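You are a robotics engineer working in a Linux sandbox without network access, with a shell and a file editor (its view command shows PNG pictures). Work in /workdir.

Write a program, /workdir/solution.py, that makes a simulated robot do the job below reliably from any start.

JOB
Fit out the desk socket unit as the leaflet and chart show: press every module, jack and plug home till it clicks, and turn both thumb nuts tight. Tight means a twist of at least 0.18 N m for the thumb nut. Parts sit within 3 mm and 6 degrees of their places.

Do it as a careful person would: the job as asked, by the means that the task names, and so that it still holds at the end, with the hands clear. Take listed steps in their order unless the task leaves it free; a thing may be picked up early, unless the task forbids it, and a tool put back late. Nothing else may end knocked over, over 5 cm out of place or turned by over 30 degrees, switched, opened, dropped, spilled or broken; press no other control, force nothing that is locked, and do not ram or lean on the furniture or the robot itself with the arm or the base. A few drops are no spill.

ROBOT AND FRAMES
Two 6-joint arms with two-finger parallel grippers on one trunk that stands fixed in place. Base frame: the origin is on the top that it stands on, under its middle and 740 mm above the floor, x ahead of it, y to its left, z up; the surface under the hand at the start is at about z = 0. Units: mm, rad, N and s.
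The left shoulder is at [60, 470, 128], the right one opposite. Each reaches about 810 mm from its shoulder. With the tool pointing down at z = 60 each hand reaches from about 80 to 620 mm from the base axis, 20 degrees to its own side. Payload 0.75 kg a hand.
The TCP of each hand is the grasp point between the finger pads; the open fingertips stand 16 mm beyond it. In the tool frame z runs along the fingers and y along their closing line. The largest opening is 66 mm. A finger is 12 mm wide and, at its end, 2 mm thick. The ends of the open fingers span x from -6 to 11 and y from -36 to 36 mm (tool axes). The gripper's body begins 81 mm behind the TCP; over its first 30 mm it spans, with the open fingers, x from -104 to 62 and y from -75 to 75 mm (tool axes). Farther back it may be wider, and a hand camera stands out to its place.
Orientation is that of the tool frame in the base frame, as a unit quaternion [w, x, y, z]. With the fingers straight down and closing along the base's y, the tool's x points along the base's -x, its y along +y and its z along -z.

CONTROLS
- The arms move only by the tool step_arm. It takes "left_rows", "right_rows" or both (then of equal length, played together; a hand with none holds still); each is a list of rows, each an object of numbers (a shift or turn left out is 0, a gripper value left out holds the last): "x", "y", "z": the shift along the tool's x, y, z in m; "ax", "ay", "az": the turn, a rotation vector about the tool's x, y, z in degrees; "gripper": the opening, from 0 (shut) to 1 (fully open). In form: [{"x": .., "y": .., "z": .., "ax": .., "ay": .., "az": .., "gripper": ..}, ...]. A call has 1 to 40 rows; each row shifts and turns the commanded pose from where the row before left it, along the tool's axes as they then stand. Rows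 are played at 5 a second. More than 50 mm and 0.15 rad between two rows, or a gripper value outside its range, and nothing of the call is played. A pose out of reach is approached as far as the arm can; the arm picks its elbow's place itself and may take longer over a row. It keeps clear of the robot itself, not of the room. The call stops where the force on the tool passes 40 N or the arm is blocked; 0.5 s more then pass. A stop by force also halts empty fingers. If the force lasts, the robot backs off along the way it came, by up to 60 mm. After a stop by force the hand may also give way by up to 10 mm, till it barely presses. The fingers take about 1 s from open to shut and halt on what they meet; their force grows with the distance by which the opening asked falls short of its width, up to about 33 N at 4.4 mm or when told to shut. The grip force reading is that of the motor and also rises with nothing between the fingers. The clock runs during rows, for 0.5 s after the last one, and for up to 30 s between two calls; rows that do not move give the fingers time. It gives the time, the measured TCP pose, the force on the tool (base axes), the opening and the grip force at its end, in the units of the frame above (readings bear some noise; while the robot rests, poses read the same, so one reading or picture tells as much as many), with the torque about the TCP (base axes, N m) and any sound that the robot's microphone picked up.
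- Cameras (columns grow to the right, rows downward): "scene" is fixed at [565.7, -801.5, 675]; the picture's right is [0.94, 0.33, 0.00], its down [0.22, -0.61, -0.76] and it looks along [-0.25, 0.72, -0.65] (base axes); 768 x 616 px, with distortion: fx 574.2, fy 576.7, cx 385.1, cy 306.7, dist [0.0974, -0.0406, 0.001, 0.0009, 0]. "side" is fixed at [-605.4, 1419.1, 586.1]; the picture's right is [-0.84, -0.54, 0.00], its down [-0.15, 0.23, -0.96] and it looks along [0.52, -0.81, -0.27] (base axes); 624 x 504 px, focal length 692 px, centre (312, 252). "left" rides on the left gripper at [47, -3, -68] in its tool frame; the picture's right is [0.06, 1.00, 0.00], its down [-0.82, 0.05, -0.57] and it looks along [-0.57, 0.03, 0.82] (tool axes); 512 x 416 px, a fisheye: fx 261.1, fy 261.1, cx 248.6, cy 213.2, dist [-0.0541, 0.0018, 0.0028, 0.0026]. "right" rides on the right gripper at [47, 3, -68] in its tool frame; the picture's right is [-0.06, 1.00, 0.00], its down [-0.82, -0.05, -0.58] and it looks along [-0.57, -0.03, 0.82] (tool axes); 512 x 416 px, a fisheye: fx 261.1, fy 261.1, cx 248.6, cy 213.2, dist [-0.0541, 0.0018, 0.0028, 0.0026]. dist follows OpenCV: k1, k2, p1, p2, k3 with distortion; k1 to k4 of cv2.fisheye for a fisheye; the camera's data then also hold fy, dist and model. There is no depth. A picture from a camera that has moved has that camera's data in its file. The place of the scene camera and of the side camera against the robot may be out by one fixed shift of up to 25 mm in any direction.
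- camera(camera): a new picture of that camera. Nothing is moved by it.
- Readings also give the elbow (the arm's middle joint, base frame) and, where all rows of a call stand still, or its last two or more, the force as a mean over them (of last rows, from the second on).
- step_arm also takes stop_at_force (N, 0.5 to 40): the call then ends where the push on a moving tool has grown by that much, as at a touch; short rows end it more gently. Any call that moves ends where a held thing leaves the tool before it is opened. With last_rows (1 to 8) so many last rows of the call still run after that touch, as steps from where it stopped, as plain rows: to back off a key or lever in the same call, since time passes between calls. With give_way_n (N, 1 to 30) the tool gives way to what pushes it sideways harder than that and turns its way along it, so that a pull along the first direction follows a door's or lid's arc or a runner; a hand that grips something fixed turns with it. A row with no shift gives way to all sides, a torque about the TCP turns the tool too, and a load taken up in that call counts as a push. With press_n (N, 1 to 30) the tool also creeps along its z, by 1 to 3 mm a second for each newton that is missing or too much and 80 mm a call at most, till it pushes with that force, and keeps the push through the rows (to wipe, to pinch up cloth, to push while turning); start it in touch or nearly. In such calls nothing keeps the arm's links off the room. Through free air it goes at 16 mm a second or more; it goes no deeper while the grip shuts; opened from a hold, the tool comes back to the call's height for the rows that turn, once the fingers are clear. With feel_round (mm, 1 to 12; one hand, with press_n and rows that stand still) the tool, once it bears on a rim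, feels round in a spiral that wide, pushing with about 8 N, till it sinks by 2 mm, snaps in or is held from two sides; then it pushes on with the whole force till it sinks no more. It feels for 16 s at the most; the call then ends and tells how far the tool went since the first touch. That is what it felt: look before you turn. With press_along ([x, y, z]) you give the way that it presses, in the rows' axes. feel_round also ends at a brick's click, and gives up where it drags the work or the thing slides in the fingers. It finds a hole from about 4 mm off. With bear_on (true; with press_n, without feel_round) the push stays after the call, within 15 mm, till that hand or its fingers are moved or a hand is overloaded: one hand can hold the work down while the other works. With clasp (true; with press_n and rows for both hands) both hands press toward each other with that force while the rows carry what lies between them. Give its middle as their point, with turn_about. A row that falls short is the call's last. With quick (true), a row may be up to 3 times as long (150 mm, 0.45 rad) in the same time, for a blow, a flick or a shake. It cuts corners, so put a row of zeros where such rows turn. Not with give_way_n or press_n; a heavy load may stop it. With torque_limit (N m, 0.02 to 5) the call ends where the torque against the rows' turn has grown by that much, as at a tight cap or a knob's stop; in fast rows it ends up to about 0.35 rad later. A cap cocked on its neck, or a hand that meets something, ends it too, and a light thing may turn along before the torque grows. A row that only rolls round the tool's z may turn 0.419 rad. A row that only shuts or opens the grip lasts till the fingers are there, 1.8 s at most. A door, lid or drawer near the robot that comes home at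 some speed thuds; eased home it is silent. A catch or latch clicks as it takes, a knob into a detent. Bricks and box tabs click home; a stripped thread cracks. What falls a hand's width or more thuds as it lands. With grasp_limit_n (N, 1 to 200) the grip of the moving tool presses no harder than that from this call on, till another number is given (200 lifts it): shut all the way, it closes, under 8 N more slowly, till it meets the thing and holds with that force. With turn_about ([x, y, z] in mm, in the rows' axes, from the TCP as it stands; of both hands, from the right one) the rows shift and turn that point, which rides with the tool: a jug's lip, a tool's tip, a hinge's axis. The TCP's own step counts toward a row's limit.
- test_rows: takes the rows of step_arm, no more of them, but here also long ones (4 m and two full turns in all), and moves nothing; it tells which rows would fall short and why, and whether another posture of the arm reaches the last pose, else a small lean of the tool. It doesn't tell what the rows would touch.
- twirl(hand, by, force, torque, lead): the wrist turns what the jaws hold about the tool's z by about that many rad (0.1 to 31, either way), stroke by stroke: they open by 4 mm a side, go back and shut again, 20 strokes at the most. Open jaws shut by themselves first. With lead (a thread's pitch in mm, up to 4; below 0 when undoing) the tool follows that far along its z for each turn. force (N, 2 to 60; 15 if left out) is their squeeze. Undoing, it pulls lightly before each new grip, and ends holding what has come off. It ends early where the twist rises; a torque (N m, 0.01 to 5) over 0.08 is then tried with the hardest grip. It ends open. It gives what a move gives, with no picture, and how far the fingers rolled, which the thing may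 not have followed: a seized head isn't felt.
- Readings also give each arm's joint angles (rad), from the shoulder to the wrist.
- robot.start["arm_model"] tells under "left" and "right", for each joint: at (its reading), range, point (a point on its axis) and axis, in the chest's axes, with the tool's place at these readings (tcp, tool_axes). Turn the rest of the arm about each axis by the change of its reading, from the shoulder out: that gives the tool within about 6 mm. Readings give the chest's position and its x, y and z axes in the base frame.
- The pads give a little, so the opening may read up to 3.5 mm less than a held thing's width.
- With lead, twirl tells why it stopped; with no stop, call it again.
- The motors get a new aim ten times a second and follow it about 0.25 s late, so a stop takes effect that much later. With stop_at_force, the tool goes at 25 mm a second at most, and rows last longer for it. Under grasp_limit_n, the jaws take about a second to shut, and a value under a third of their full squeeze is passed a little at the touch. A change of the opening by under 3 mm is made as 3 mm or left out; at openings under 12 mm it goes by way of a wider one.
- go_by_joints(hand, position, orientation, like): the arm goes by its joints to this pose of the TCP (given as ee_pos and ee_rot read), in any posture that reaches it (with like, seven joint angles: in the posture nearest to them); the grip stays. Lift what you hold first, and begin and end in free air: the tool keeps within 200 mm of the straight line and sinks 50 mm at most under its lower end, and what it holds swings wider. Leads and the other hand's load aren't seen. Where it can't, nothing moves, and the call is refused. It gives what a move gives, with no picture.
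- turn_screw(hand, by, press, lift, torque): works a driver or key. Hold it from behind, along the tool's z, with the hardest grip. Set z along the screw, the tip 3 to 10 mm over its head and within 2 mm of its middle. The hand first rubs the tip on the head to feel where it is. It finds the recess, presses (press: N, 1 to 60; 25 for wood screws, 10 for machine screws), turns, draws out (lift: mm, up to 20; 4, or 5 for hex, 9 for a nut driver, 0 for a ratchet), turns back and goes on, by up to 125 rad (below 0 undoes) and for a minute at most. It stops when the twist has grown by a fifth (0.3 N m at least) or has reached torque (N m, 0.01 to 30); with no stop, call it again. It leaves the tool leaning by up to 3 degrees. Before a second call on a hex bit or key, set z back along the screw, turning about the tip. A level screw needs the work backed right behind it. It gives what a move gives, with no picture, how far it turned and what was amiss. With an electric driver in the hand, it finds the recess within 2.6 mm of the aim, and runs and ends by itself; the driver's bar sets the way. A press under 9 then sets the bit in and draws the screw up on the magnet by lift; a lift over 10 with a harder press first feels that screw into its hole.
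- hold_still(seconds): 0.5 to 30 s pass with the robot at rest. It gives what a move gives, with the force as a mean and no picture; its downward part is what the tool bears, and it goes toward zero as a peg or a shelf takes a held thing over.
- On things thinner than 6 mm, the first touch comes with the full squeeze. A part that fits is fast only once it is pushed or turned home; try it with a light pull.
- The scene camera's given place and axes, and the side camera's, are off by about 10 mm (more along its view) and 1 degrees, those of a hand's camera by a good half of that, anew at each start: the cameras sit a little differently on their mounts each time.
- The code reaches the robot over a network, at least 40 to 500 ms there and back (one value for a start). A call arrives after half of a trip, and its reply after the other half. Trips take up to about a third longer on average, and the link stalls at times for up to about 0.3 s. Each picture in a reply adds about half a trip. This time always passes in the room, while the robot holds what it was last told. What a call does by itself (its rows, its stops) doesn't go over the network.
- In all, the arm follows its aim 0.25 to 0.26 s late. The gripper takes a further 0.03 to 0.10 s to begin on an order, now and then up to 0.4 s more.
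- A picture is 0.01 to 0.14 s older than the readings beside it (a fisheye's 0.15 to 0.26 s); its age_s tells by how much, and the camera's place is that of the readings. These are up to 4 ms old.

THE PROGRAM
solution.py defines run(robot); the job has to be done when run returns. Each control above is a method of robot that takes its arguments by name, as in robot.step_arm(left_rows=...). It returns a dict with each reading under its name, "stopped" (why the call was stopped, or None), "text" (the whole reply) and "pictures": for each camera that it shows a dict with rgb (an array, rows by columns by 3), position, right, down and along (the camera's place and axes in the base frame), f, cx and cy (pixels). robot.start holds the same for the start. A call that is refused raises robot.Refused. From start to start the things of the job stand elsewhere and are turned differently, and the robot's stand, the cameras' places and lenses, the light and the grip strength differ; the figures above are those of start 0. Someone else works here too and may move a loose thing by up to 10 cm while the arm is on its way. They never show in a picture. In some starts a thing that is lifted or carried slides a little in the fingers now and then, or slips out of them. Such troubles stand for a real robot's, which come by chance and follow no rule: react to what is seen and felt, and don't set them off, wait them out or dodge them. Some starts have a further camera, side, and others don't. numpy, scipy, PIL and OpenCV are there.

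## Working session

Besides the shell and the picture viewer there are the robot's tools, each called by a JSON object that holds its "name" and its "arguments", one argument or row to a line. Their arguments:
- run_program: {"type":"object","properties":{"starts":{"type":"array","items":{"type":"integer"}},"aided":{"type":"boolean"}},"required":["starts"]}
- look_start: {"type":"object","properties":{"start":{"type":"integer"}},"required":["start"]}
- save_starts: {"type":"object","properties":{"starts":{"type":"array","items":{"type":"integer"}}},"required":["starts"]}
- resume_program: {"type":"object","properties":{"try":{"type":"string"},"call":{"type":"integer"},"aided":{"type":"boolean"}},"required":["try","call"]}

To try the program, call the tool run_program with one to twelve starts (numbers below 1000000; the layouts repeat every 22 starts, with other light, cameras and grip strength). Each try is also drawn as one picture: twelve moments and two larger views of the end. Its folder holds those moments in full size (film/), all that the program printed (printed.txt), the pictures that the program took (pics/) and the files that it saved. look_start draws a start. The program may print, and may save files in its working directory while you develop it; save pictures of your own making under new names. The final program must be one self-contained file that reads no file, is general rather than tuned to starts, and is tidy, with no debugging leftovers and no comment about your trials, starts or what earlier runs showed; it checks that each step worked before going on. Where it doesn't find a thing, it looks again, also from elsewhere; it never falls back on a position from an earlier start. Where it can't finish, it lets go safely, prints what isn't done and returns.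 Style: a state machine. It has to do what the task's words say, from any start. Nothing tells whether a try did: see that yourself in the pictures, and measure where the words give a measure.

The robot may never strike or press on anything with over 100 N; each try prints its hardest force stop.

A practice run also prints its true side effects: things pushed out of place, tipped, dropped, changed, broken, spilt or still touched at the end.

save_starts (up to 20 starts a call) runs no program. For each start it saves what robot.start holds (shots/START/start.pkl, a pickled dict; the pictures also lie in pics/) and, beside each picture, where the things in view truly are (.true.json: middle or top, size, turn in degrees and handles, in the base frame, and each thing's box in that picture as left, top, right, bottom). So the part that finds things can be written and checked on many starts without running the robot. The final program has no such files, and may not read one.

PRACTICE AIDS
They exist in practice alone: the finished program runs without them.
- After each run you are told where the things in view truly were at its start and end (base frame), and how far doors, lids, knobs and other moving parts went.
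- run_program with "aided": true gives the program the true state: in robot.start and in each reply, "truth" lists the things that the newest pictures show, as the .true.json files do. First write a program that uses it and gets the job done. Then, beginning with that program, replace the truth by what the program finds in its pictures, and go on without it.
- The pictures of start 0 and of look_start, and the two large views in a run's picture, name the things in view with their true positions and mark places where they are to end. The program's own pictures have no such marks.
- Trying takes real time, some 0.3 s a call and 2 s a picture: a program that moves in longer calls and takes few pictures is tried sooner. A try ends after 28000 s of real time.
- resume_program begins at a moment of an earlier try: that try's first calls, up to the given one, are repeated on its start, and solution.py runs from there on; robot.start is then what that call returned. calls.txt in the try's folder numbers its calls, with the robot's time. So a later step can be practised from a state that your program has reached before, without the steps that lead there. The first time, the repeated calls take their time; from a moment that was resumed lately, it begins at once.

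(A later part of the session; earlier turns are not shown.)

```bash
cd /workdir && cat src/e_parts.py src/f_room.py src/g_move.py
```

```text
# ---------------------------------------------------------------- the job's things

def tipped(axis, degrees):
    return rot(axis, rad(degrees))


FRAME_STEP = 3
UPRIGHT, OVERTURNED = np.eye(3), tipped(0, 180)
FLAT = (tipped(1, 90), tipped(0, 90), OVERTURNED)


class Kind:
    """What things of one sort share.

    rests are the ways that they can lie, the usual one first, and relays what it costs to set them down so, by the rest's number.
    sites are where the fingers take them: (height, closing axis, width, how far the tips pass the axis, cost).
    depth is how far they go in, straddle the opening with which the fingertips press on them, and catch the bounds of
    how high they stand over their seat while they rest on its catch."""

    def __init__(self, rests, relays, sites, depth, straddle=0.0, catch=(2.2, 6)):
        self.rests, self.relays, self.sites, self.depth, self.straddle, self.catch = rests, relays, sites, depth, straddle, catch
        self.grasps = None


def both_ways(height, widths, beyond, costs=(0, 0)):
    return [(height, axis, width, beyond, cost) for axis, width, cost in zip((EX, EY), widths, costs)]


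MODULE = Kind((UPRIGHT, tipped(0, 86), tipped(1, 86), OVERTURNED), {0: 0, 1: 2, 2: 2},
              both_ways(38.5, (46.8, 46.8), 4) + both_ways(12, (42.7, 42.7), 4, (1, 1)), 30, 34)
JACK = Kind((tipped(1, 84), tipped(0, 82), UPRIGHT, OVERTURNED), {0: 0, 1: 0.5, 2: 2},
            both_ways(24.3, (17.8, 20.7), 3.8, (0.3, 0)) + both_ways(6.5, (13.9, 15.6), 3.5) + both_ways(10, (13.9, 15.6), -1, (2, 2))
            + [(14.4, EZ, 28.8, 3.5, 1)], 18, 14, (0.8, 2.5))
FRAME = Kind((UPRIGHT,), {}, [], 24)
NUT = Kind((UPRIGHT, tipped(0, 90)), {0: 0}, [(8.5, EY, 24.7, 4, 0)], 6.5)
PLUG = Kind((UPRIGHT, tipped(1, 48), tipped(1, 135), tipped(0, 70), OVERTURNED), {0: 4},
            both_ways(28.5, (5.8, 23.6), 4, (0, 0.7)) + both_ways(19.2, (35.7, 35.7), 2, (3, 3)), 15.8)
CHARGER = Kind(FLAT, {0: 0, 1: 0.5}, both_ways(51, (22.6, 35.8), 5) + both_ways(29, (22.6, 35.8), 4.5) + [(41.1, EZ, 43.3, -2.5, 1)], 19.5)
STICK = Kind(FLAT, {0: 0}, both_ways(36, (9, 18), 2) + both_ways(17, (9, 18), 2, (0.2, 0.2)), 9)
RECEIVER = Kind(FLAT, {0: 0}, both_ways(25, (8, 15.8), 1.8, (1, 1)) + both_ways(20.5, (8, 15.8), 1.8) + both_ways(14, (8, 15.8), 1.8, (0.2, 0.2))
                + [(4, EY, 11.5, 1.8, 0.3), (1.8, EY, 11.5, 1.8, 2), (15.5, EZ, 31, 1.8, 1)], 10)
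DONGLE = Kind(FLAT, {0: 0}, both_ways(52, (12, 28), 3, (0.3, 0.3)) + both_ways(27, (12, 28), 3), 9)


class Thing:
    """One loose part, with its step of the leaflet, its seat in the unit's axes and the part that takes it.

    turns is how often it looks alike in a full turn about its z, and slot its pose when it stands in the rack.
    A twofold module has two like holes, each with a catch for one part only; it is proven when a trial fit has shown
    that it stands the right way round."""

    def __init__(self, name, step, kind, shape, colour, seat, host=None, turns=2, slot=None):
        self.name, self.step, self.kind, self.shape, self.colour = name, step, kind, shape, colour
        self.seat, self.host, self.turns, self.slot = np.array(seat, float), host, turns, slot
        self.heights = np.arange(-NUT_TRAVEL if kind is NUT else 0, kind.depth, 1.3)
        self.mishaps, self.efforts, self.misses, self.presses, self.searches = [], 0, 0, 0, 0
        self.offered, self.twofold, self.proven = False, False, False
        self.lose(None)

    def resting(self, R):
        """Its pose when it lies in the way R with its middle over the origin."""
        return pose(np.r_[-(R @ self.shape.middle)[:2], -(self.shape.corners @ R[2]).min()], R)

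    @property
    def middle(self):
        return apply(self.pose, self.shape.middle)

    @property
    def on_trial(self):
        return bool(self.host) and self.host.twofold and not self.host.proven and self.kind is not RECEIVER

    @property
    def stage(self):
        """When it is due: trial fits come straight after the modules."""
        return 1.5 if self.on_trial else self.step

    def lose(self, where):
        self.pose, self.merit, self.last_seen, self.examined = None, 0.0, where, set()
        self.entered, self.clicked, self.home = False, False, False


def make_things():
    """The parts in the places that the chart gives them; the front is towards the robot."""
    modules = (("switch", "rocker", "black"), ("white socket", "socket", "white"), ("red socket", "socket", "red"),
               ("charging module", "usb", "grey"), ("black carrier", "carrier", "black"), ("white carrier", "carrier", "white"),
               ("blank module", "blank", "grey"))
    bays = {number: Thing(name, 1, MODULE, module_shape(face), colour, (0, bay_y(number), HOUSING_TOP - 30), turns=4 if face == "blank" else 2)
            for number, (name, face, colour) in enumerate(modules, 1)}
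    front, back = -11.5, 11.5

    def plugged(name, step, kind, shape, colour, host, x=0.0, **options):
        top, host.twofold = host.seat[2] + host.shape.hi[2], host.kind is MODULE and x != 0
        return Thing(name, step, kind, shape, colour, (x, host.seat[1], top - kind.depth), host, **options)

    ports = (("purple", (4.8, 14.5), 5, back), ("green", (6.0,), 5, front), ("yellow", (11, 12), 6, back), ("orange", (11, 12), 6, front))
    jacks = [plugged(colour + " jack", 2, JACK, jack_shape(port), colour, bays[number], x, slot=pose((RACK_X, 75 + 50 * k, RACK_TOP - JACK.depth)))
             for k, (colour, port, number, x) in enumerate(ports)]
    frame = Thing("top frame", FRAME_STEP, FRAME, frame_shape(), None, (0, 0, HOUSING_TOP))
    nuts = [Thing(hand + " thumb nut", 4, NUT, nut_shape(), "yellow", (0, STUD_Y * SIDE[hand], STUD_TOP - NUT.depth), turns=12) for hand in HANDS]
    return list(bays.values()) + jacks + [frame] + nuts + [
        plugged("safety plug", 5, PLUG, plug_shape(), "yellow", bays[3]),
        plugged("charger", 5, CHARGER, charger_shape(), "black", bays[2]),
        plugged("receiver", 6, RECEIVER, dongle_shape((4.3, 11.5, 10), (8, 15.8, 31), 2), "white", bays[4], front),
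        plugged("memory stick", 6, STICK, dongle_shape((4.3, 11.5, 9), (9, 18, 49), 2), "red", bays[4], back, slot=pose((RACK_X, 20, 15))),
        plugged("video dongle", 6, DONGLE, dongle_shape((4.2, 14, 9), (12, 28, 69), 2), "black", jacks[0], back, slot=pose((RACK_X, -80, 15)))]


# ---------------------------------------------------------------- clearance between solids

class Hulls:
    """Convex pieces that move together, each given by eight corners, with a margin to keep round each."""

    def __init__(self, corners, margins):
        self.corners, self.margins = corners, np.broadcast_to(margins, len(corners))
        cube = corners.reshape(-1, 2, 2, 2, 3)
        faces = [np.take(cube, side, axis) for axis in (1, 2, 3) for side in (0, 1)]
        self.normals = unit(np.stack([np.cross(f[:, 1, 1] - f[:, 0, 0], f[:, 1, 0] - f[:, 0, 1]) for f in faces], 1))
        self.edges = unit(np.stack([(faces[k + 1] - faces[k]).sum((1, 2)) for k in (0, 2, 4)], 1))
        self.centres = corners.mean(1)
        self.radii = norm(corners - self.centres[:, None], axis=2).max(1) + self.margins

    def __add__(self, other):
        return Hulls(np.concatenate([self.corners, other.corners]), np.r_[self.margins, other.margins])


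class Blocks:
    """Boxes that stand in the way, from a list of (boxes, pose, margin)."""

    def __init__(self, groups):
        self.back = np.concatenate([inv(T @ pose(boxes.mean(1))) for boxes, T, _ in groups])
        self.half = np.concatenate([(boxes[:, 1] - boxes[:, 0]) / 2 for boxes, _, _ in groups])
        self.margins = np.concatenate([np.broadcast_to(margin, len(boxes)) for boxes, _, margin in groups])


def box_distance(local, half):
    return norm(np.maximum(np.abs(local) - half, 0), axis=-1)


def clearance(hulls, poses, blocks, enough):
    """For each pose of the hulls, the least gap to the blocks (negative when they overlap), up to enough."""
    out = np.full(len(poses), float(enough))
    for first in range(0, len(poses), 40):
        T = poses[first:first + 40]
        centres = hulls.centres @ T[:, :3, :3].transpose(0, 2, 1) + T[:, None, :3, 3]
        middle = centres.mean((0, 1))
        span = (norm(centres - middle, axis=2) + hulls.radii).max()
        near = np.flatnonzero(box_distance(apply(blocks.back, middle), blocks.half) - blocks.margins < span + enough)
        local = (centres @ blocks.back[near, :3, :3].reshape(-1, 3).T).reshape(centres.shape[:2] + (-1, 3)) + blocks.back[near, :3, 3]
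        n, p, b = np.nonzero(box_distance(local, blocks.half[near]) - blocks.margins[near] - hulls.radii[:, None] < enough)
        b = near[b]
        M = blocks.back[b] @ T[n]
        R = M[:, :3, :3].transpose(0, 2, 1)
        across = np.cross((hulls.edges[p] @ R)[:, :, None], np.eye(3)).reshape(-1, 9, 3)
        axes = np.concatenate([np.broadcast_to(np.eye(3), R.shape), hulls.normals[p] @ R, unit(across + 1e-6)], 1)
        along = (hulls.corners[p] @ R + M[:, None, :3, 3]) @ axes.transpose(0, 2, 1)
        gaps = (np.maximum(along.min(1), -along.max(1)) - (np.abs(axes) @ blocks.half[b][:, :, None])[..., 0]).max(1)
        np.minimum.at(out, first + n, gaps - hulls.margins[p] - blocks.margins[b])
    return out


def gripper_hulls(*widths, body_margin=5):
    fingers = finger_corners(widths, (TIP[2], 2, -15, -31, -55, -81))
    return Hulls(np.concatenate([fingers, box_corners(BODY_BOXES)]), np.r_[(0, 0, 0.3, 1, 2) * 2, np.full(len(BODY_BOXES), body_margin)])


def gripper_boxes(*widths):
    fingers = finger_corners(widths, (TIP[2], 11, 7, 2, -7, -18, -31, -45, -62, -81))
    return np.concatenate([np.stack([fingers.min(1), fingers.max(1)], 1), BODY_BOXES])


def shape_hulls(shape, T, margin=0.0):
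    return Hulls(apply(T, box_corners(shape.boxes)), margin)


UPPER_BOXES = np.array([[(-22, -32, -25), (22, 32, 322)], [(-22, -32, 278), (80, 32, 322)]], float)
FOREARM_BOXES = np.array([[(-28, -34, -20), (28, 34, 200)], [(-38, -38, 200), (38, 38, 325)]], float)
FOREARM_HULLS = Hulls(box_corners(FOREARM_BOXES), 8)
UPPER_BLOCKS = Blocks([(UPPER_BOXES, pose(), 12)])


def round_boxes(radius, z0, z1):
    """Boxes that together cover an upright cylinder."""
    return np.array([[(-radius * u, -radius * v, z0), (radius * u, radius * v, z1)] for u, v in ((1, 0.45), (0.8, 0.8), (0.45, 1))])


def slab(top):
    return np.array([[(-2000, -2000, -500), (2000, 2000, top)]], float), pose(), 0


TRUNK = [(solid_shape(np.concatenate([round_boxes(53, 0, 48), round_boxes(35, 48, 108)])), pose()),
         (solid_shape(round_boxes(30, 0, 600)), pose((0, 0, 90), rot_y(rad(-18))))]
TRUNK += [(solid_shape(np.concatenate([round_boxes(107, 0, 10), round_boxes(73, 10, 85), round_boxes(58, 85, 160),
                                       [[(-200, -55, 0), (-70, 55, 75)]]])), pose(shoulder(hand) * (1, 1, 0))) for hand in HANDS]
TABLE = np.array([(-410, -585), (260, 585)])
BEYOND_TABLE = np.array([[(-100, 590, 0), (400, 700, 30)], [(-100, 700, 0), (400, 900, 320)], [(-400, -900, 0), (400, -720, 120)],
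                         [(380, -700, 0), (500, 700, 800)]], float)


class Room:
    """What is known of the table: the unit, the furniture round it and the things of the job."""

    def __init__(self, things):
        self.unit, self.things = pose((320, 0, 0)), things
        self.furniture, self.table_tints = [], {}
        self.unexplored = [(np.array([[(-50, -620, 0), (700, 620, 88)], [(480, -450, 0), (700, 480, 130)],
                                      [(530, -450, 0), (700, 480, 210)]], float), pose(), 0)]

    def placed(self, without=()):
        """The things whose place is known and that no hand holds."""
        return [t for t in self.things if t.pose is not None and t not in without]

    def shapes(self, without=()):
        return [(UNIT, self.unit)] + TRUNK + self.furniture + [(t.shape, t.pose) for t in self.placed(without)]

    def blocks(self, without=(), more=()):
        return Blocks(self.unexplored + [(BEYOND_TABLE, self.unit, 0)] + [(shape.boxes, T, 0) for shape, T in self.shapes(without)] + list(more))

    def seats(self, thing):
        """The poses in which a thing is in its place."""
        return self.unit @ pose(thing.seat, rot_z(circle_steps(360 / thing.turns)))

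    def seat_near(self, thing, T):
        return min(self.seats(thing), key=lambda seat: norm(seat - T))


# ---------------------------------------------------------------- getting about

ROOMY = 24


def park_pose(hand):
    return pose((270, 420 * SIDE[hand], 220), DOWN)


def arm_gaps(arm, q, hulls, blocks, enough=ROOMY):
    """The clearance of the hand and the forearm at each of many joint angles."""
    upper, forearm, tool = arm.geometry.rough_links(q)
    return np.minimum.reduce([clearance(hulls, tool, blocks, enough), clearance(FOREARM_HULLS, forearm, blocks, enough),
                              clearance(hulls, inv(upper) @ tool, UPPER_BLOCKS, enough)])


class Mover(Body):
    """Moves the arms round what is known of the room."""

    def __init__(self, robot, room):
        super().__init__(robot)
        self.room = room

    def other(self, arm):
        return next(a for a in self.arms.values() if a is not arm)

    def hulls(self, arm, width=None):
        hulls = gripper_hulls(arm.width, arm.width if width is None else width)
        return hulls + shape_hulls(arm.load.shape, arm.grasp, 1.0) if arm.load else hulls

    def limbs(self, arm):
        """An arm's upper arm, forearm and hand, each as (boxes, pose, margin)."""
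        upper, forearm, _ = arm.geometry.rough_links(arm.q)
        return [(UPPER_BOXES, upper, 10), (FOREARM_BOXES, forearm, 10), (gripper_boxes(arm.width), arm.tool, 3)]

    def blocks(self, arm):
        """All that is in an arm's way: the other arm too, and the height of a thing that was moved unseen."""
        other = self.other(arm)
        more = self.limbs(other) + [slab(42)]
        if other.load:
            more.append((other.load.shape.boxes, other.tool @ other.grasp, 0))
        return self.room.blocks(more=more)

    def routes(self, arm, goal):
        """Ways to the goal, from the direct one to those that go high and round."""
        def rise(T, height):
            lift = height - T[2, 3]
            stops = arm.geometry.rough_joints(shifted(T, np.outer(np.arange(1, 5) / 4, EZ * max(lift, 0))))
            return list(stops[np.isfinite(strain(stops))]) if lift > 0 else []

        def withdrawal(T):
            stop = arm.geometry.rough_joints(T @ pose((0, 0, -45)))
            return ([stop], T @ pose((0, 0, -45))) if np.isfinite(strain(stop)) else ([], T)

        here, there, end = arm.tool, goal, arm.joints(goal)
        yield [end]
        for height in (90, 125, 170, 230):
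            yield rise(here, height) + rise(there, height)[::-1] + [end]
        (out, here), (into, there) = withdrawal(here), withdrawal(there)
        middles = [[]] + [[arm.joints(pose((x, y * SIDE[arm.hand], 260), DOWN))] for x, y in ((300, 200), (300, 420), (230, 100))]
        for middle, height in itertools.product(middles, (150, 240)):
            yield out + rise(here, height) + middle + rise(there, height)[::-1] + into + [end]

    def route(self, arm, goal, width=None):
        """The rows' joint angles for the first way that is clear, or else for the clearest."""
        hulls, blocks, best = self.hulls(arm, width), self.blocks(arm), (-np.inf, None, None)
        for stops in self.routes(arm, goal):
            way = arm.through(stops)
            gaps = arm_gaps(arm, way, hulls, blocks)
            along = np.r_[0, np.cumsum(norm(np.diff(forward(arm.hand, way)[:, :3, 3], axis=0), axis=1))]
            wanted = np.minimum(15, np.minimum(gaps[0] + 0.12 * along, gaps[-1] + 0.12 * (along[-1] - along)) - 1)
            merit = (gaps - wanted).min()
            if merit > best[0]:
                best = merit, way, gaps
            if merit >= 0:
                break
        _, way, gaps = best
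        if gaps[-1] < -1 or gaps.min() < min(gaps[0] - 2, gaps[-1] - 2, 3):
            raise Trouble("no clear way")
        return arm.paced(way, gaps)

    def travel(self, arm, goal, width=None):
        self.follow({arm: self.route(arm, goal, width)}, None if width is None else {arm: width}, slow=False)

    def slide(self, arm, goal, step=7.0):
        self.follow({arm: arm.line(arm.tool, goal, step)})

    def hover(self, arm, goal, point, tolerance):
        """Slide to a pose, and again till a point that rides with the tool is within a tolerance (mm) of its place."""
        for _ in range(4):
            self.slide(arm, goal, 3)
            if norm((apply(arm.tool, point) - apply(goal, point)) * (1, 1, 0.6)) < tolerance:
                break

    def touch(self, arm, goal):
        """Bring the fingertips lightly down on what they would meet at about a pose, and return their height."""
        self.hover(arm, lifted(goal, 4), TIP, 1.2)
        way, heights = arm.line(arm.tool, lifted(goal, -1), 1.0), []
        for depth in range(2, 8):
            self.play({arm: arm.commands(way)[:-1]})
            heights.append(apply(arm.tool, TIP)[2])
            log("  touch", depth, "%.2f" % (heights[-1] - apply(goal, TIP)[2]), arm.force)
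            if heights[-1] - apply(goal, TIP)[2] + depth - 1 > 2 and len(heights) > 1 and heights[-2] - heights[-1] < 0.3:
                break
            way = [arm.joints(lifted(goal, -depth))]
        return heights[-1]

    def withdraw(self, arm, distance, way=None):
        """Go straight back, or along a given way, gently at first and as far as the arm reaches."""
        marks = np.r_[np.arange(3, min(distance, 10), 3), np.linspace(min(distance, 14), distance, 1 + int(distance // 14))]
        poses = shifted(arm.tool, np.outer(marks, -arm.tool[:3, 2] if way is None else way))
        count = np.isfinite(strain(arm.geometry.rough_joints(poses))).cumprod().sum()
        if count:
            self.follow({arm: [arm.joints(T) for T in poses[:count]]})

    def park(self, arm):
        if norm(arm.tool[:3, 3] - park_pose(arm.hand)[:3, 3]) > 40:
            self.travel(arm, park_pose(arm.hand))

    def grip(self, widths, squeeze=200):
        if not any(self.play({arm: [arm.command] * 4 for arm in widths}, widths, grasp_limit_n=squeeze) for _ in range(2)):
            raise Trouble(f"the fingers were stopped: {self.stopped}")

    def vantage(self, arm, target, distance, taken=(), slant_cost=1.0):
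        """A tool pose from which the hand's camera sees a point well, unlike the views already taken, and its cost."""
        slants = [(0, 0)] + [(rad(slant), azimuth) for slant in (15, 30, 45) for azimuth in circle_steps(30)]
        R = np.concatenate([rot_z(azimuth) @ rot_y(slant) @ DOWN @ rot_z(circle_steps(30)) for slant, azimuth in slants])
        places = target - R[:, :, 2] * distance
        tools = pose(places, R @ rot_x(rad(-10))) @ inv(arm.geometry.eye)
        q = arm.geometry.rough_joints(tools)
        cost = strain(q) + slant_cost * (angle_to(R[:, :, 2], -EZ) / 25) ** 2 + 0.1 * np.nan_to_num(np.abs(q - arm.q)).sum(1)
        for view in taken:
            cost += 3 * np.exp(-(angle_to(-R[:, :, 2], unit(view.T[:3, 3] - target)) / 25) ** 2)
            cost += 2 * np.exp(-(np.nan_to_num((q - view.q) * (1, 1, 1, 1.5, 1.5, 0.8)) ** 2).sum(1)) * (view.hand == arm.hand)
        best = np.argsort(cost)[:80]
        best = best[np.isfinite(cost[best])]
        best = best[arm_gaps(arm, q[best], self.hulls(arm, OPENING), self.room.blocks(more=[slab(45)])) > 12]
        return (tools[best[0]], cost[best[0]]) if len(best) else (None, np.inf)
```

```bash
cd /workdir && cat src/h_find.py
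```

```text
# ---------------------------------------------------------------- finding things in pictures

GRID = 4.0
GROUND = np.stack(np.meshgrid(np.arange(-70, 640, GRID), np.arange(-660, 661, GRID), [0.0], indexing="ij"), -1)[:, :, 0]


def terrain(points, shapes):
    """The height of what is known under points of the table."""
    height = np.zeros(points.shape[:-1])
    for shape, T in shapes:
        if T[2, 2] > 0.99:
            local = apply(inv(T), points)[..., :2]
            for lo, hi in shape.boxes:
                inside = ((local > lo[:2]) & (local < hi[:2])).all(-1)
                height[inside] = np.maximum(height[inside], T[2, 3] + hi[2])
    return height


def shown(view, points, others):
    """Which points the view shows."""
    out = view.is_free(view.project(points))
    out[out] = ~hidden(view, points[out], others)
    return out


def read_table(view, room):
    """Note the table's tint in a view: all colours are told against it."""
    points = level_shifts(220, 12, 480) + (230, 0, 1)
    points = points[norm(points - view.T[:3, 3], axis=1) < 380]
    points = points[shown(view, points, room.shapes())]
    if len(points) > 40:
        room.table_tints[view.hand] = np.median(tints(view, view.project(points)), 0)
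    view.table = room.table_tints[view.hand]


def good_views(views, point, others, count):
    """The nearest views that show a point, from unlike sides."""
    around = point + np.array([(0, 0, 0), (9, 0, 3), (-9, 0, 3), (0, 9, 3), (0, -9, 3)])
    costs = {}
    for view in views:
        if norm(view.T[:3, 3] - point) < 420:
            share = shown(view, around, others).mean()
            if share > 0.3:
                costs[view] = norm(view.T[:3, 3] - point) / share ** 0.7 * (1 + (norm(view.project(point) - view.centre) / 330) ** 4)
    chosen = []
    while costs and len(chosen) < count:
        chosen.append(min(costs, key=costs.get))
        side = unit(chosen[-1].T[:3, 3] - point)
        costs = {v: c * (1 + 0.3 * math.exp(-(angle_to(unit(v.T[:3, 3] - point), side) / 25) ** 2))
                 for v, c in costs.items() if v is not chosen[-1]}
    return chosen


class Votes:
    """Over the table: how much the views agree that there is something of each colour at a height above what is known."""

    def __init__(self, views, others, unit_pose, height):
        self.ground = terrain(GROUND, others)
        points = GROUND + EZ * (self.ground[..., None] + height)
        self.maps = {name: np.zeros(self.ground.shape) for name in COLOURS}
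        total = np.full(self.ground.shape, 0.05)
        for view in views:
            distance = norm(points - view.T[:3, 3], axis=2)
            seen = distance < 420
            seen[seen] = shown(view, points[seen], others)
            weight = (250 / np.maximum(distance[seen], 150)) ** 3
            total[seen] += weight
            for name, share in colour_shares(view, view.project(points[seen])).items():
                self.maps[name][seen] += share * weight
        local = apply(inv(unit_pose), GROUND)[..., :2]
        open_table = ((local > TABLE[0]) & (local < TABLE[1])).all(-1) & (terrain(GROUND, TRUNK) == 0)
        for name in self.maps:
            self.maps[name] *= open_table / total

    def spots(self, colours, size, count, taken):
        """The likeliest places, apart from those taken, for a thing of some colours and about a size: points on what it would lie on."""
        votes = sum(self.maps[colour] * np.where(self.ground > 0, 0.5 if colour in NEUTRAL else 1, 1) for colour in colours)
        for shape, T in taken:
            hull = cv2.convexHull(np.round((apply(T, shape.corners)[:, 1::-1] - GROUND[0, 0, 1::-1]) / GRID).astype(np.int32))
            cv2.fillConvexPoly(votes, hull, 0)
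            cv2.polylines(votes, [hull], True, 0, 3)
        inner = cv2.GaussianBlur(votes, (0, 0), size / 4 / GRID)
        rating = inner - 0.9 * cv2.GaussianBlur(votes, (0, 0), size / 1.3 / GRID)
        peaks = np.argwhere((rating == cv2.dilate(rating, np.ones((7, 7)))) & (rating > 0.07))
        peaks = peaks[np.argsort(-rating[tuple(peaks.T)])][:count]
        return [GROUND[i, j] + EZ * np.median(self.ground[max(i - 1, 0):i + 2, max(j - 1, 0):j + 2]) for i, j in peaks]


def face_error(view, shape, T, others):
    """How unlike a module's upper face is to what the view shows, and how much the view counts.

    Marks where it should be plain count in full; a hole that is not dark counts less, as light may fall into it."""
    normal, plain, marked = max(shape.faces, key=lambda face: T[2, :3] @ face[0])
    plain, marked = apply(T, plain), apply(T, marked)
    squareness = T[:3, :3] @ normal @ unit(view.T[:3, 3] - plain.mean(0))
    points = np.concatenate([plain, marked])
    seen = shown(view, points, others)
    if squareness < 0.5 or seen.mean() < 0.7:
        return 0.0, 0.0
    tint, marked = tints(view, view.project(points[seen])), np.flatnonzero(seen) >= len(plain)
    off = tint - np.median(tint[~marked], 0)
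    red = np.clip((off[:, 0] - 0.2) / 0.15, 0, 1)
    dark = np.clip((-off[:, 2] - 0.25) / 0.15, 0, 1) * (1 - red)
    wanted, unwanted = (red, dark) if shape.rocker else (dark, red)
    missing = max(0.6 - wanted[marked].mean(), 0) if marked.any() else 0
    return (unwanted + wanted * ~marked).mean() + missing / 6, squareness ** 8


def merit_of(views, thing, T, others):
    """How well a thing at T explains the views (0 to 1): by its edges, its colour inside and not outside, and its face."""
    shape, merits, weights, faces = thing.shape, [0.0], [3.0], [(0.0, 0.01)]
    for view in views:
        own = fit_shape([view], shape, T, firm(0.7, 0.2), others, reaches=(3,), most=200)
        inner = apply(own.T, shape.inner)
        inner = view.project(inner[shown(view, inner, others)])
        if own.seen < 8 or len(inner) < 10:
            continue
        outline = view.project(apply(own.T, shape.corners))
        ways = rot_z(circle_steps(10))[:, :2, 0]
        ring = outline[(outline @ ways.T).argmax(0)] + 3.5 * ways
        ring = np.concatenate([ring * k + np.roll(ring, 1, 0) * (1 - k) for k in (0.2, 0.5, 0.8)])
        shares, outside = colour_shares(view, inner), colour_shares(view, ring)[thing.colour]
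        inside = shares[thing.colour] + shape.rocker * shares["red"]
        merits.append(0.5 * own.score + 0.5 * min(inside.mean() / 0.6, 1) - 0.25 * (outside * view.is_free(ring)).mean())
        weights.append(own.seen)
        if shape.faces:
            faces.append(face_error(view, shape, own.T, others))
    errors, counts = np.transpose(faces)
    return np.average(merits, weights=weights) - 1.5 * np.average(errors, weights=counts)


def settle(views, thing, starts, others):
    """Fit a thing from several starts, as it rests there or, where several views clearly tell so, as leaning. Sets the fit's merit."""
    fits, shape, reaches = [], thing.shape, (6, 4, 2.5)
    for start in starts:
        lever, lowest = start[:3, :3] @ shape.middle, apply(start, shape.corners)[:, 2].min()
        fit = level = fit_shape(views, shape, start, firm((5, 5, 0.3), (0.5, 0.5, 10), lever=lever), others, reaches, most=200)
        if len(views) > 1:
            leaning = fit_shape(views, shape, level.T, firm(4, 9, lever=lever), others, reaches, start, most=200)
            if (leaning.score > level.score + 0.04 and angle_to(leaning.T[2, :3], start[2, :3]) > 4
                    and apply(leaning.T, shape.corners)[:, 2].min() > min(lowest - 1.5, 2.5)):
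                fit = leaning
        fit.merit = merit_of(views, thing, fit.T, others) - 0.02 * (fit is not level)
        fits.append(fit)
    return max(fits, key=lambda fit: fit.merit)


def fit_in_hole(views, thing, bottom, heights, others):
    """Fit a thing that stands in a hole, at one of some heights over the pose bottom or near the first. Sets the fit's merit."""
    poses = shifted(bottom, np.outer(heights, EZ))
    starts = [poses[0]] + best_starts(views, thing.shape, poses, level_shifts(0.5, 0.5), 3, others, 150, 2)
    fits = [fit_shape(views, thing.shape, T, firm((0.4, 0.4, 0.3 + 1.7 * (len(poses) > 1)), 1.2), others, (4, 3, 2), most=300) for T in starts]
    for fit in fits:
        fit.merit = merit_of(views, thing, fit.T, others)
    return max(fits, key=lambda fit: fit.merit + fit.score + 0.04 * (fit is fits[0]))


SURE, CREDIBLE, LIKELY = 0.7, 0.62, 0.5
LEANS = [np.eye(3)] + [tipped(axis, degrees) for axis in (0, 1) for degrees in (-12, 12)]


def examine(views, thing, spot, others, usual):
    """The best fit of a thing that lies about a spot, in its usual way or else in any other."""
    views, best, shape = good_views(views, spot + EZ * 12, others, 4), Fit(None), thing.shape
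    others = [(s, T) for s, T in others if norm(apply(T, s.middle) - spot) < s.radius + 130]
    key = (usual, *np.round(spot / 10), *(view.number for view in views[:2]))
    if key in thing.examined:
        return best
    thing.examined.add(key)
    for R in (thing.kind.rests[:1] if usual else thing.kind.rests) if views else ():
        span = 360 / thing.turns if abs(R[2, 2]) > 0.99 else 360
        yaws = pose(spot, rot_z(rad(np.arange(0, span, 12.0 if span > 20 else span))))
        poses = [T @ thing.resting(lean @ R) for T in yaws for lean in (LEANS[:1] if usual or shape.faces else LEANS)]
        fit = settle(views, thing, best_starts(views[:3], shape, poses, level_shifts(8 + shape.radius / 6, 2.5), 3 if usual else 5, others, 100), others)
        if shape.faces and fit.merit > 0:
            fit = max(fit, settle(views, thing, [fit.T @ pose(R=tipped(2, 90))], others), key=lambda f: f.merit)
        fit.merit -= (0.1 if shape.faces else 0.02) * (R is not thing.kind.rests[0])
        best = max(best, fit, key=lambda f: f.merit)
    return best


def find_things(views, things, room, usual, hints=()):
    """Give a pose to those of the things that the views show, where that is better than the one they have."""
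    fixed, votes = room.shapes([t for t in room.things if not (t.home or t.kind is FRAME)]), {}
    for thing in things:
        holes = [(room.unit @ thing.slot, [0])] if thing.slot is not None else []
        holes += [(room.seats(thing)[0], thing.heights)] if thing.offered else []
        for bottom, heights in holes:
            others = room.shapes([thing])
            fit = fit_in_hole(good_views(views, apply(bottom, thing.shape.middle), others, 4), thing, bottom, heights, others)
            if fit.merit > CREDIBLE and thing.merit < SURE:
                thing.pose, thing.merit, thing.entered = fit.T, max(fit.merit, SURE), len(heights) > 1
    for large, colour in itertools.product((True, False), COLOURS):
        group = [t for t in things if t.merit < SURE and t.colour == colour and bool(t.shape.faces) == large]
        if not group:
            continue
        if large not in votes:
            votes[large] = Votes(views, fixed, room.unit, 36 if large else 6)
        taken = [(t.shape, t.pose) for t in room.placed(group) if not (t.home or t.kind is FRAME)]
        colours = [colour] + ["red"] * any(t.shape.rocker for t in group)
        spots = votes[large].spots(colours, 45 if large else min(t.shape.radius for t in group) * 1.2, len(group) + 3, taken)
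        others = room.shapes(group)
        fits = [(settle(good_views(views, t.middle, others, 4), t, [t.pose], others), t) for t in group if t.pose is not None]
        rated = [(fit.merit, fit.T, t) for fit, t in fits if fit.merit > LIKELY]
        for spot, as_usual in [(spot, True) for spot in hints if not large] + [(spot, usual) for spot in spots]:
            if sum(merit > SURE for merit, _, _ in share_out(rated)) == len(group):
                break
            fits = [(examine(views, t, spot, others, as_usual), t) for t in group]
            rated += [(fit.merit, fit.T, t) for fit, t in fits if fit.merit > LIKELY]
        for thing in group:
            thing.pose, thing.merit = None, 0.0
        for merit, T, thing in share_out(rated):
            thing.pose, thing.merit = T, merit


def share_out(rated):
    """Of (merit, pose, thing), the best, with no thing twice and no two in one place."""
    kept = []
    for merit, T, thing in sorted(rated, key=lambda r: -r[0] - r[2].shape.radius / 300):
        middle = apply(T, thing.shape.middle)
        if all(thing is not t and norm(middle - apply(S, t.shape.middle)) > 0.5 * (t.shape.radius + thing.shape.radius) for _, S, t in kept):
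            kept.append((merit, T, thing))
    return kept


def find_boards(views, room):
    """The two boards that lean behind the frame."""
    room.furniture = []
    for shape, y in BOARDS:
        T = room.unit @ pose((190, y, 1), rot_y(-BOARD_LEAN))
        near = [v for v in views if shown(v, apply(T, shape.points), room.shapes()).mean() > 0.35]
        near = sorted(near, key=lambda v: norm(v.T[:3, 3] - T[:3, 3]))[:5]
        starts = best_starts(near, shape, turned(T, T[:3, 3], np.arange(-14, 15, 2)), level_shifts(60, 4), 8, room.shapes(), 60, 12)
        fit = best_fit(near, shape, starts, firm((10, 10, 1), (0.5, 2, 4)), room.shapes(), reaches=(8, 5, 3), most=150)
        room.furniture.append((shape, fit.T if fit.score > 0.4 else shifted(T, -40 * EX)))
        log("board %.2f" % fit.score)


def find_frame(views, frame, room, around, reach, turn):
    frame.pose, others = None, room.shapes([frame])
    near = [v for y in (-140, 140) for v in good_views(views, apply(around, (0, y, 14)), others, 2)]
    starts = best_starts(near, frame.shape, turned(around, around[:3, 3], np.arange(-turn, turn + 1, 2)), level_shifts(reach, 3), 4, others, 90)
    fit = best_fit(near, frame.shape, starts, firm((8, 8, 4), (3, 3, 3)), others, reaches=(8, 5, 3, 2), most=300)
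    frame.merit = fit.score
    if fit.score > LIKELY:
        frame.pose = fit.T
```

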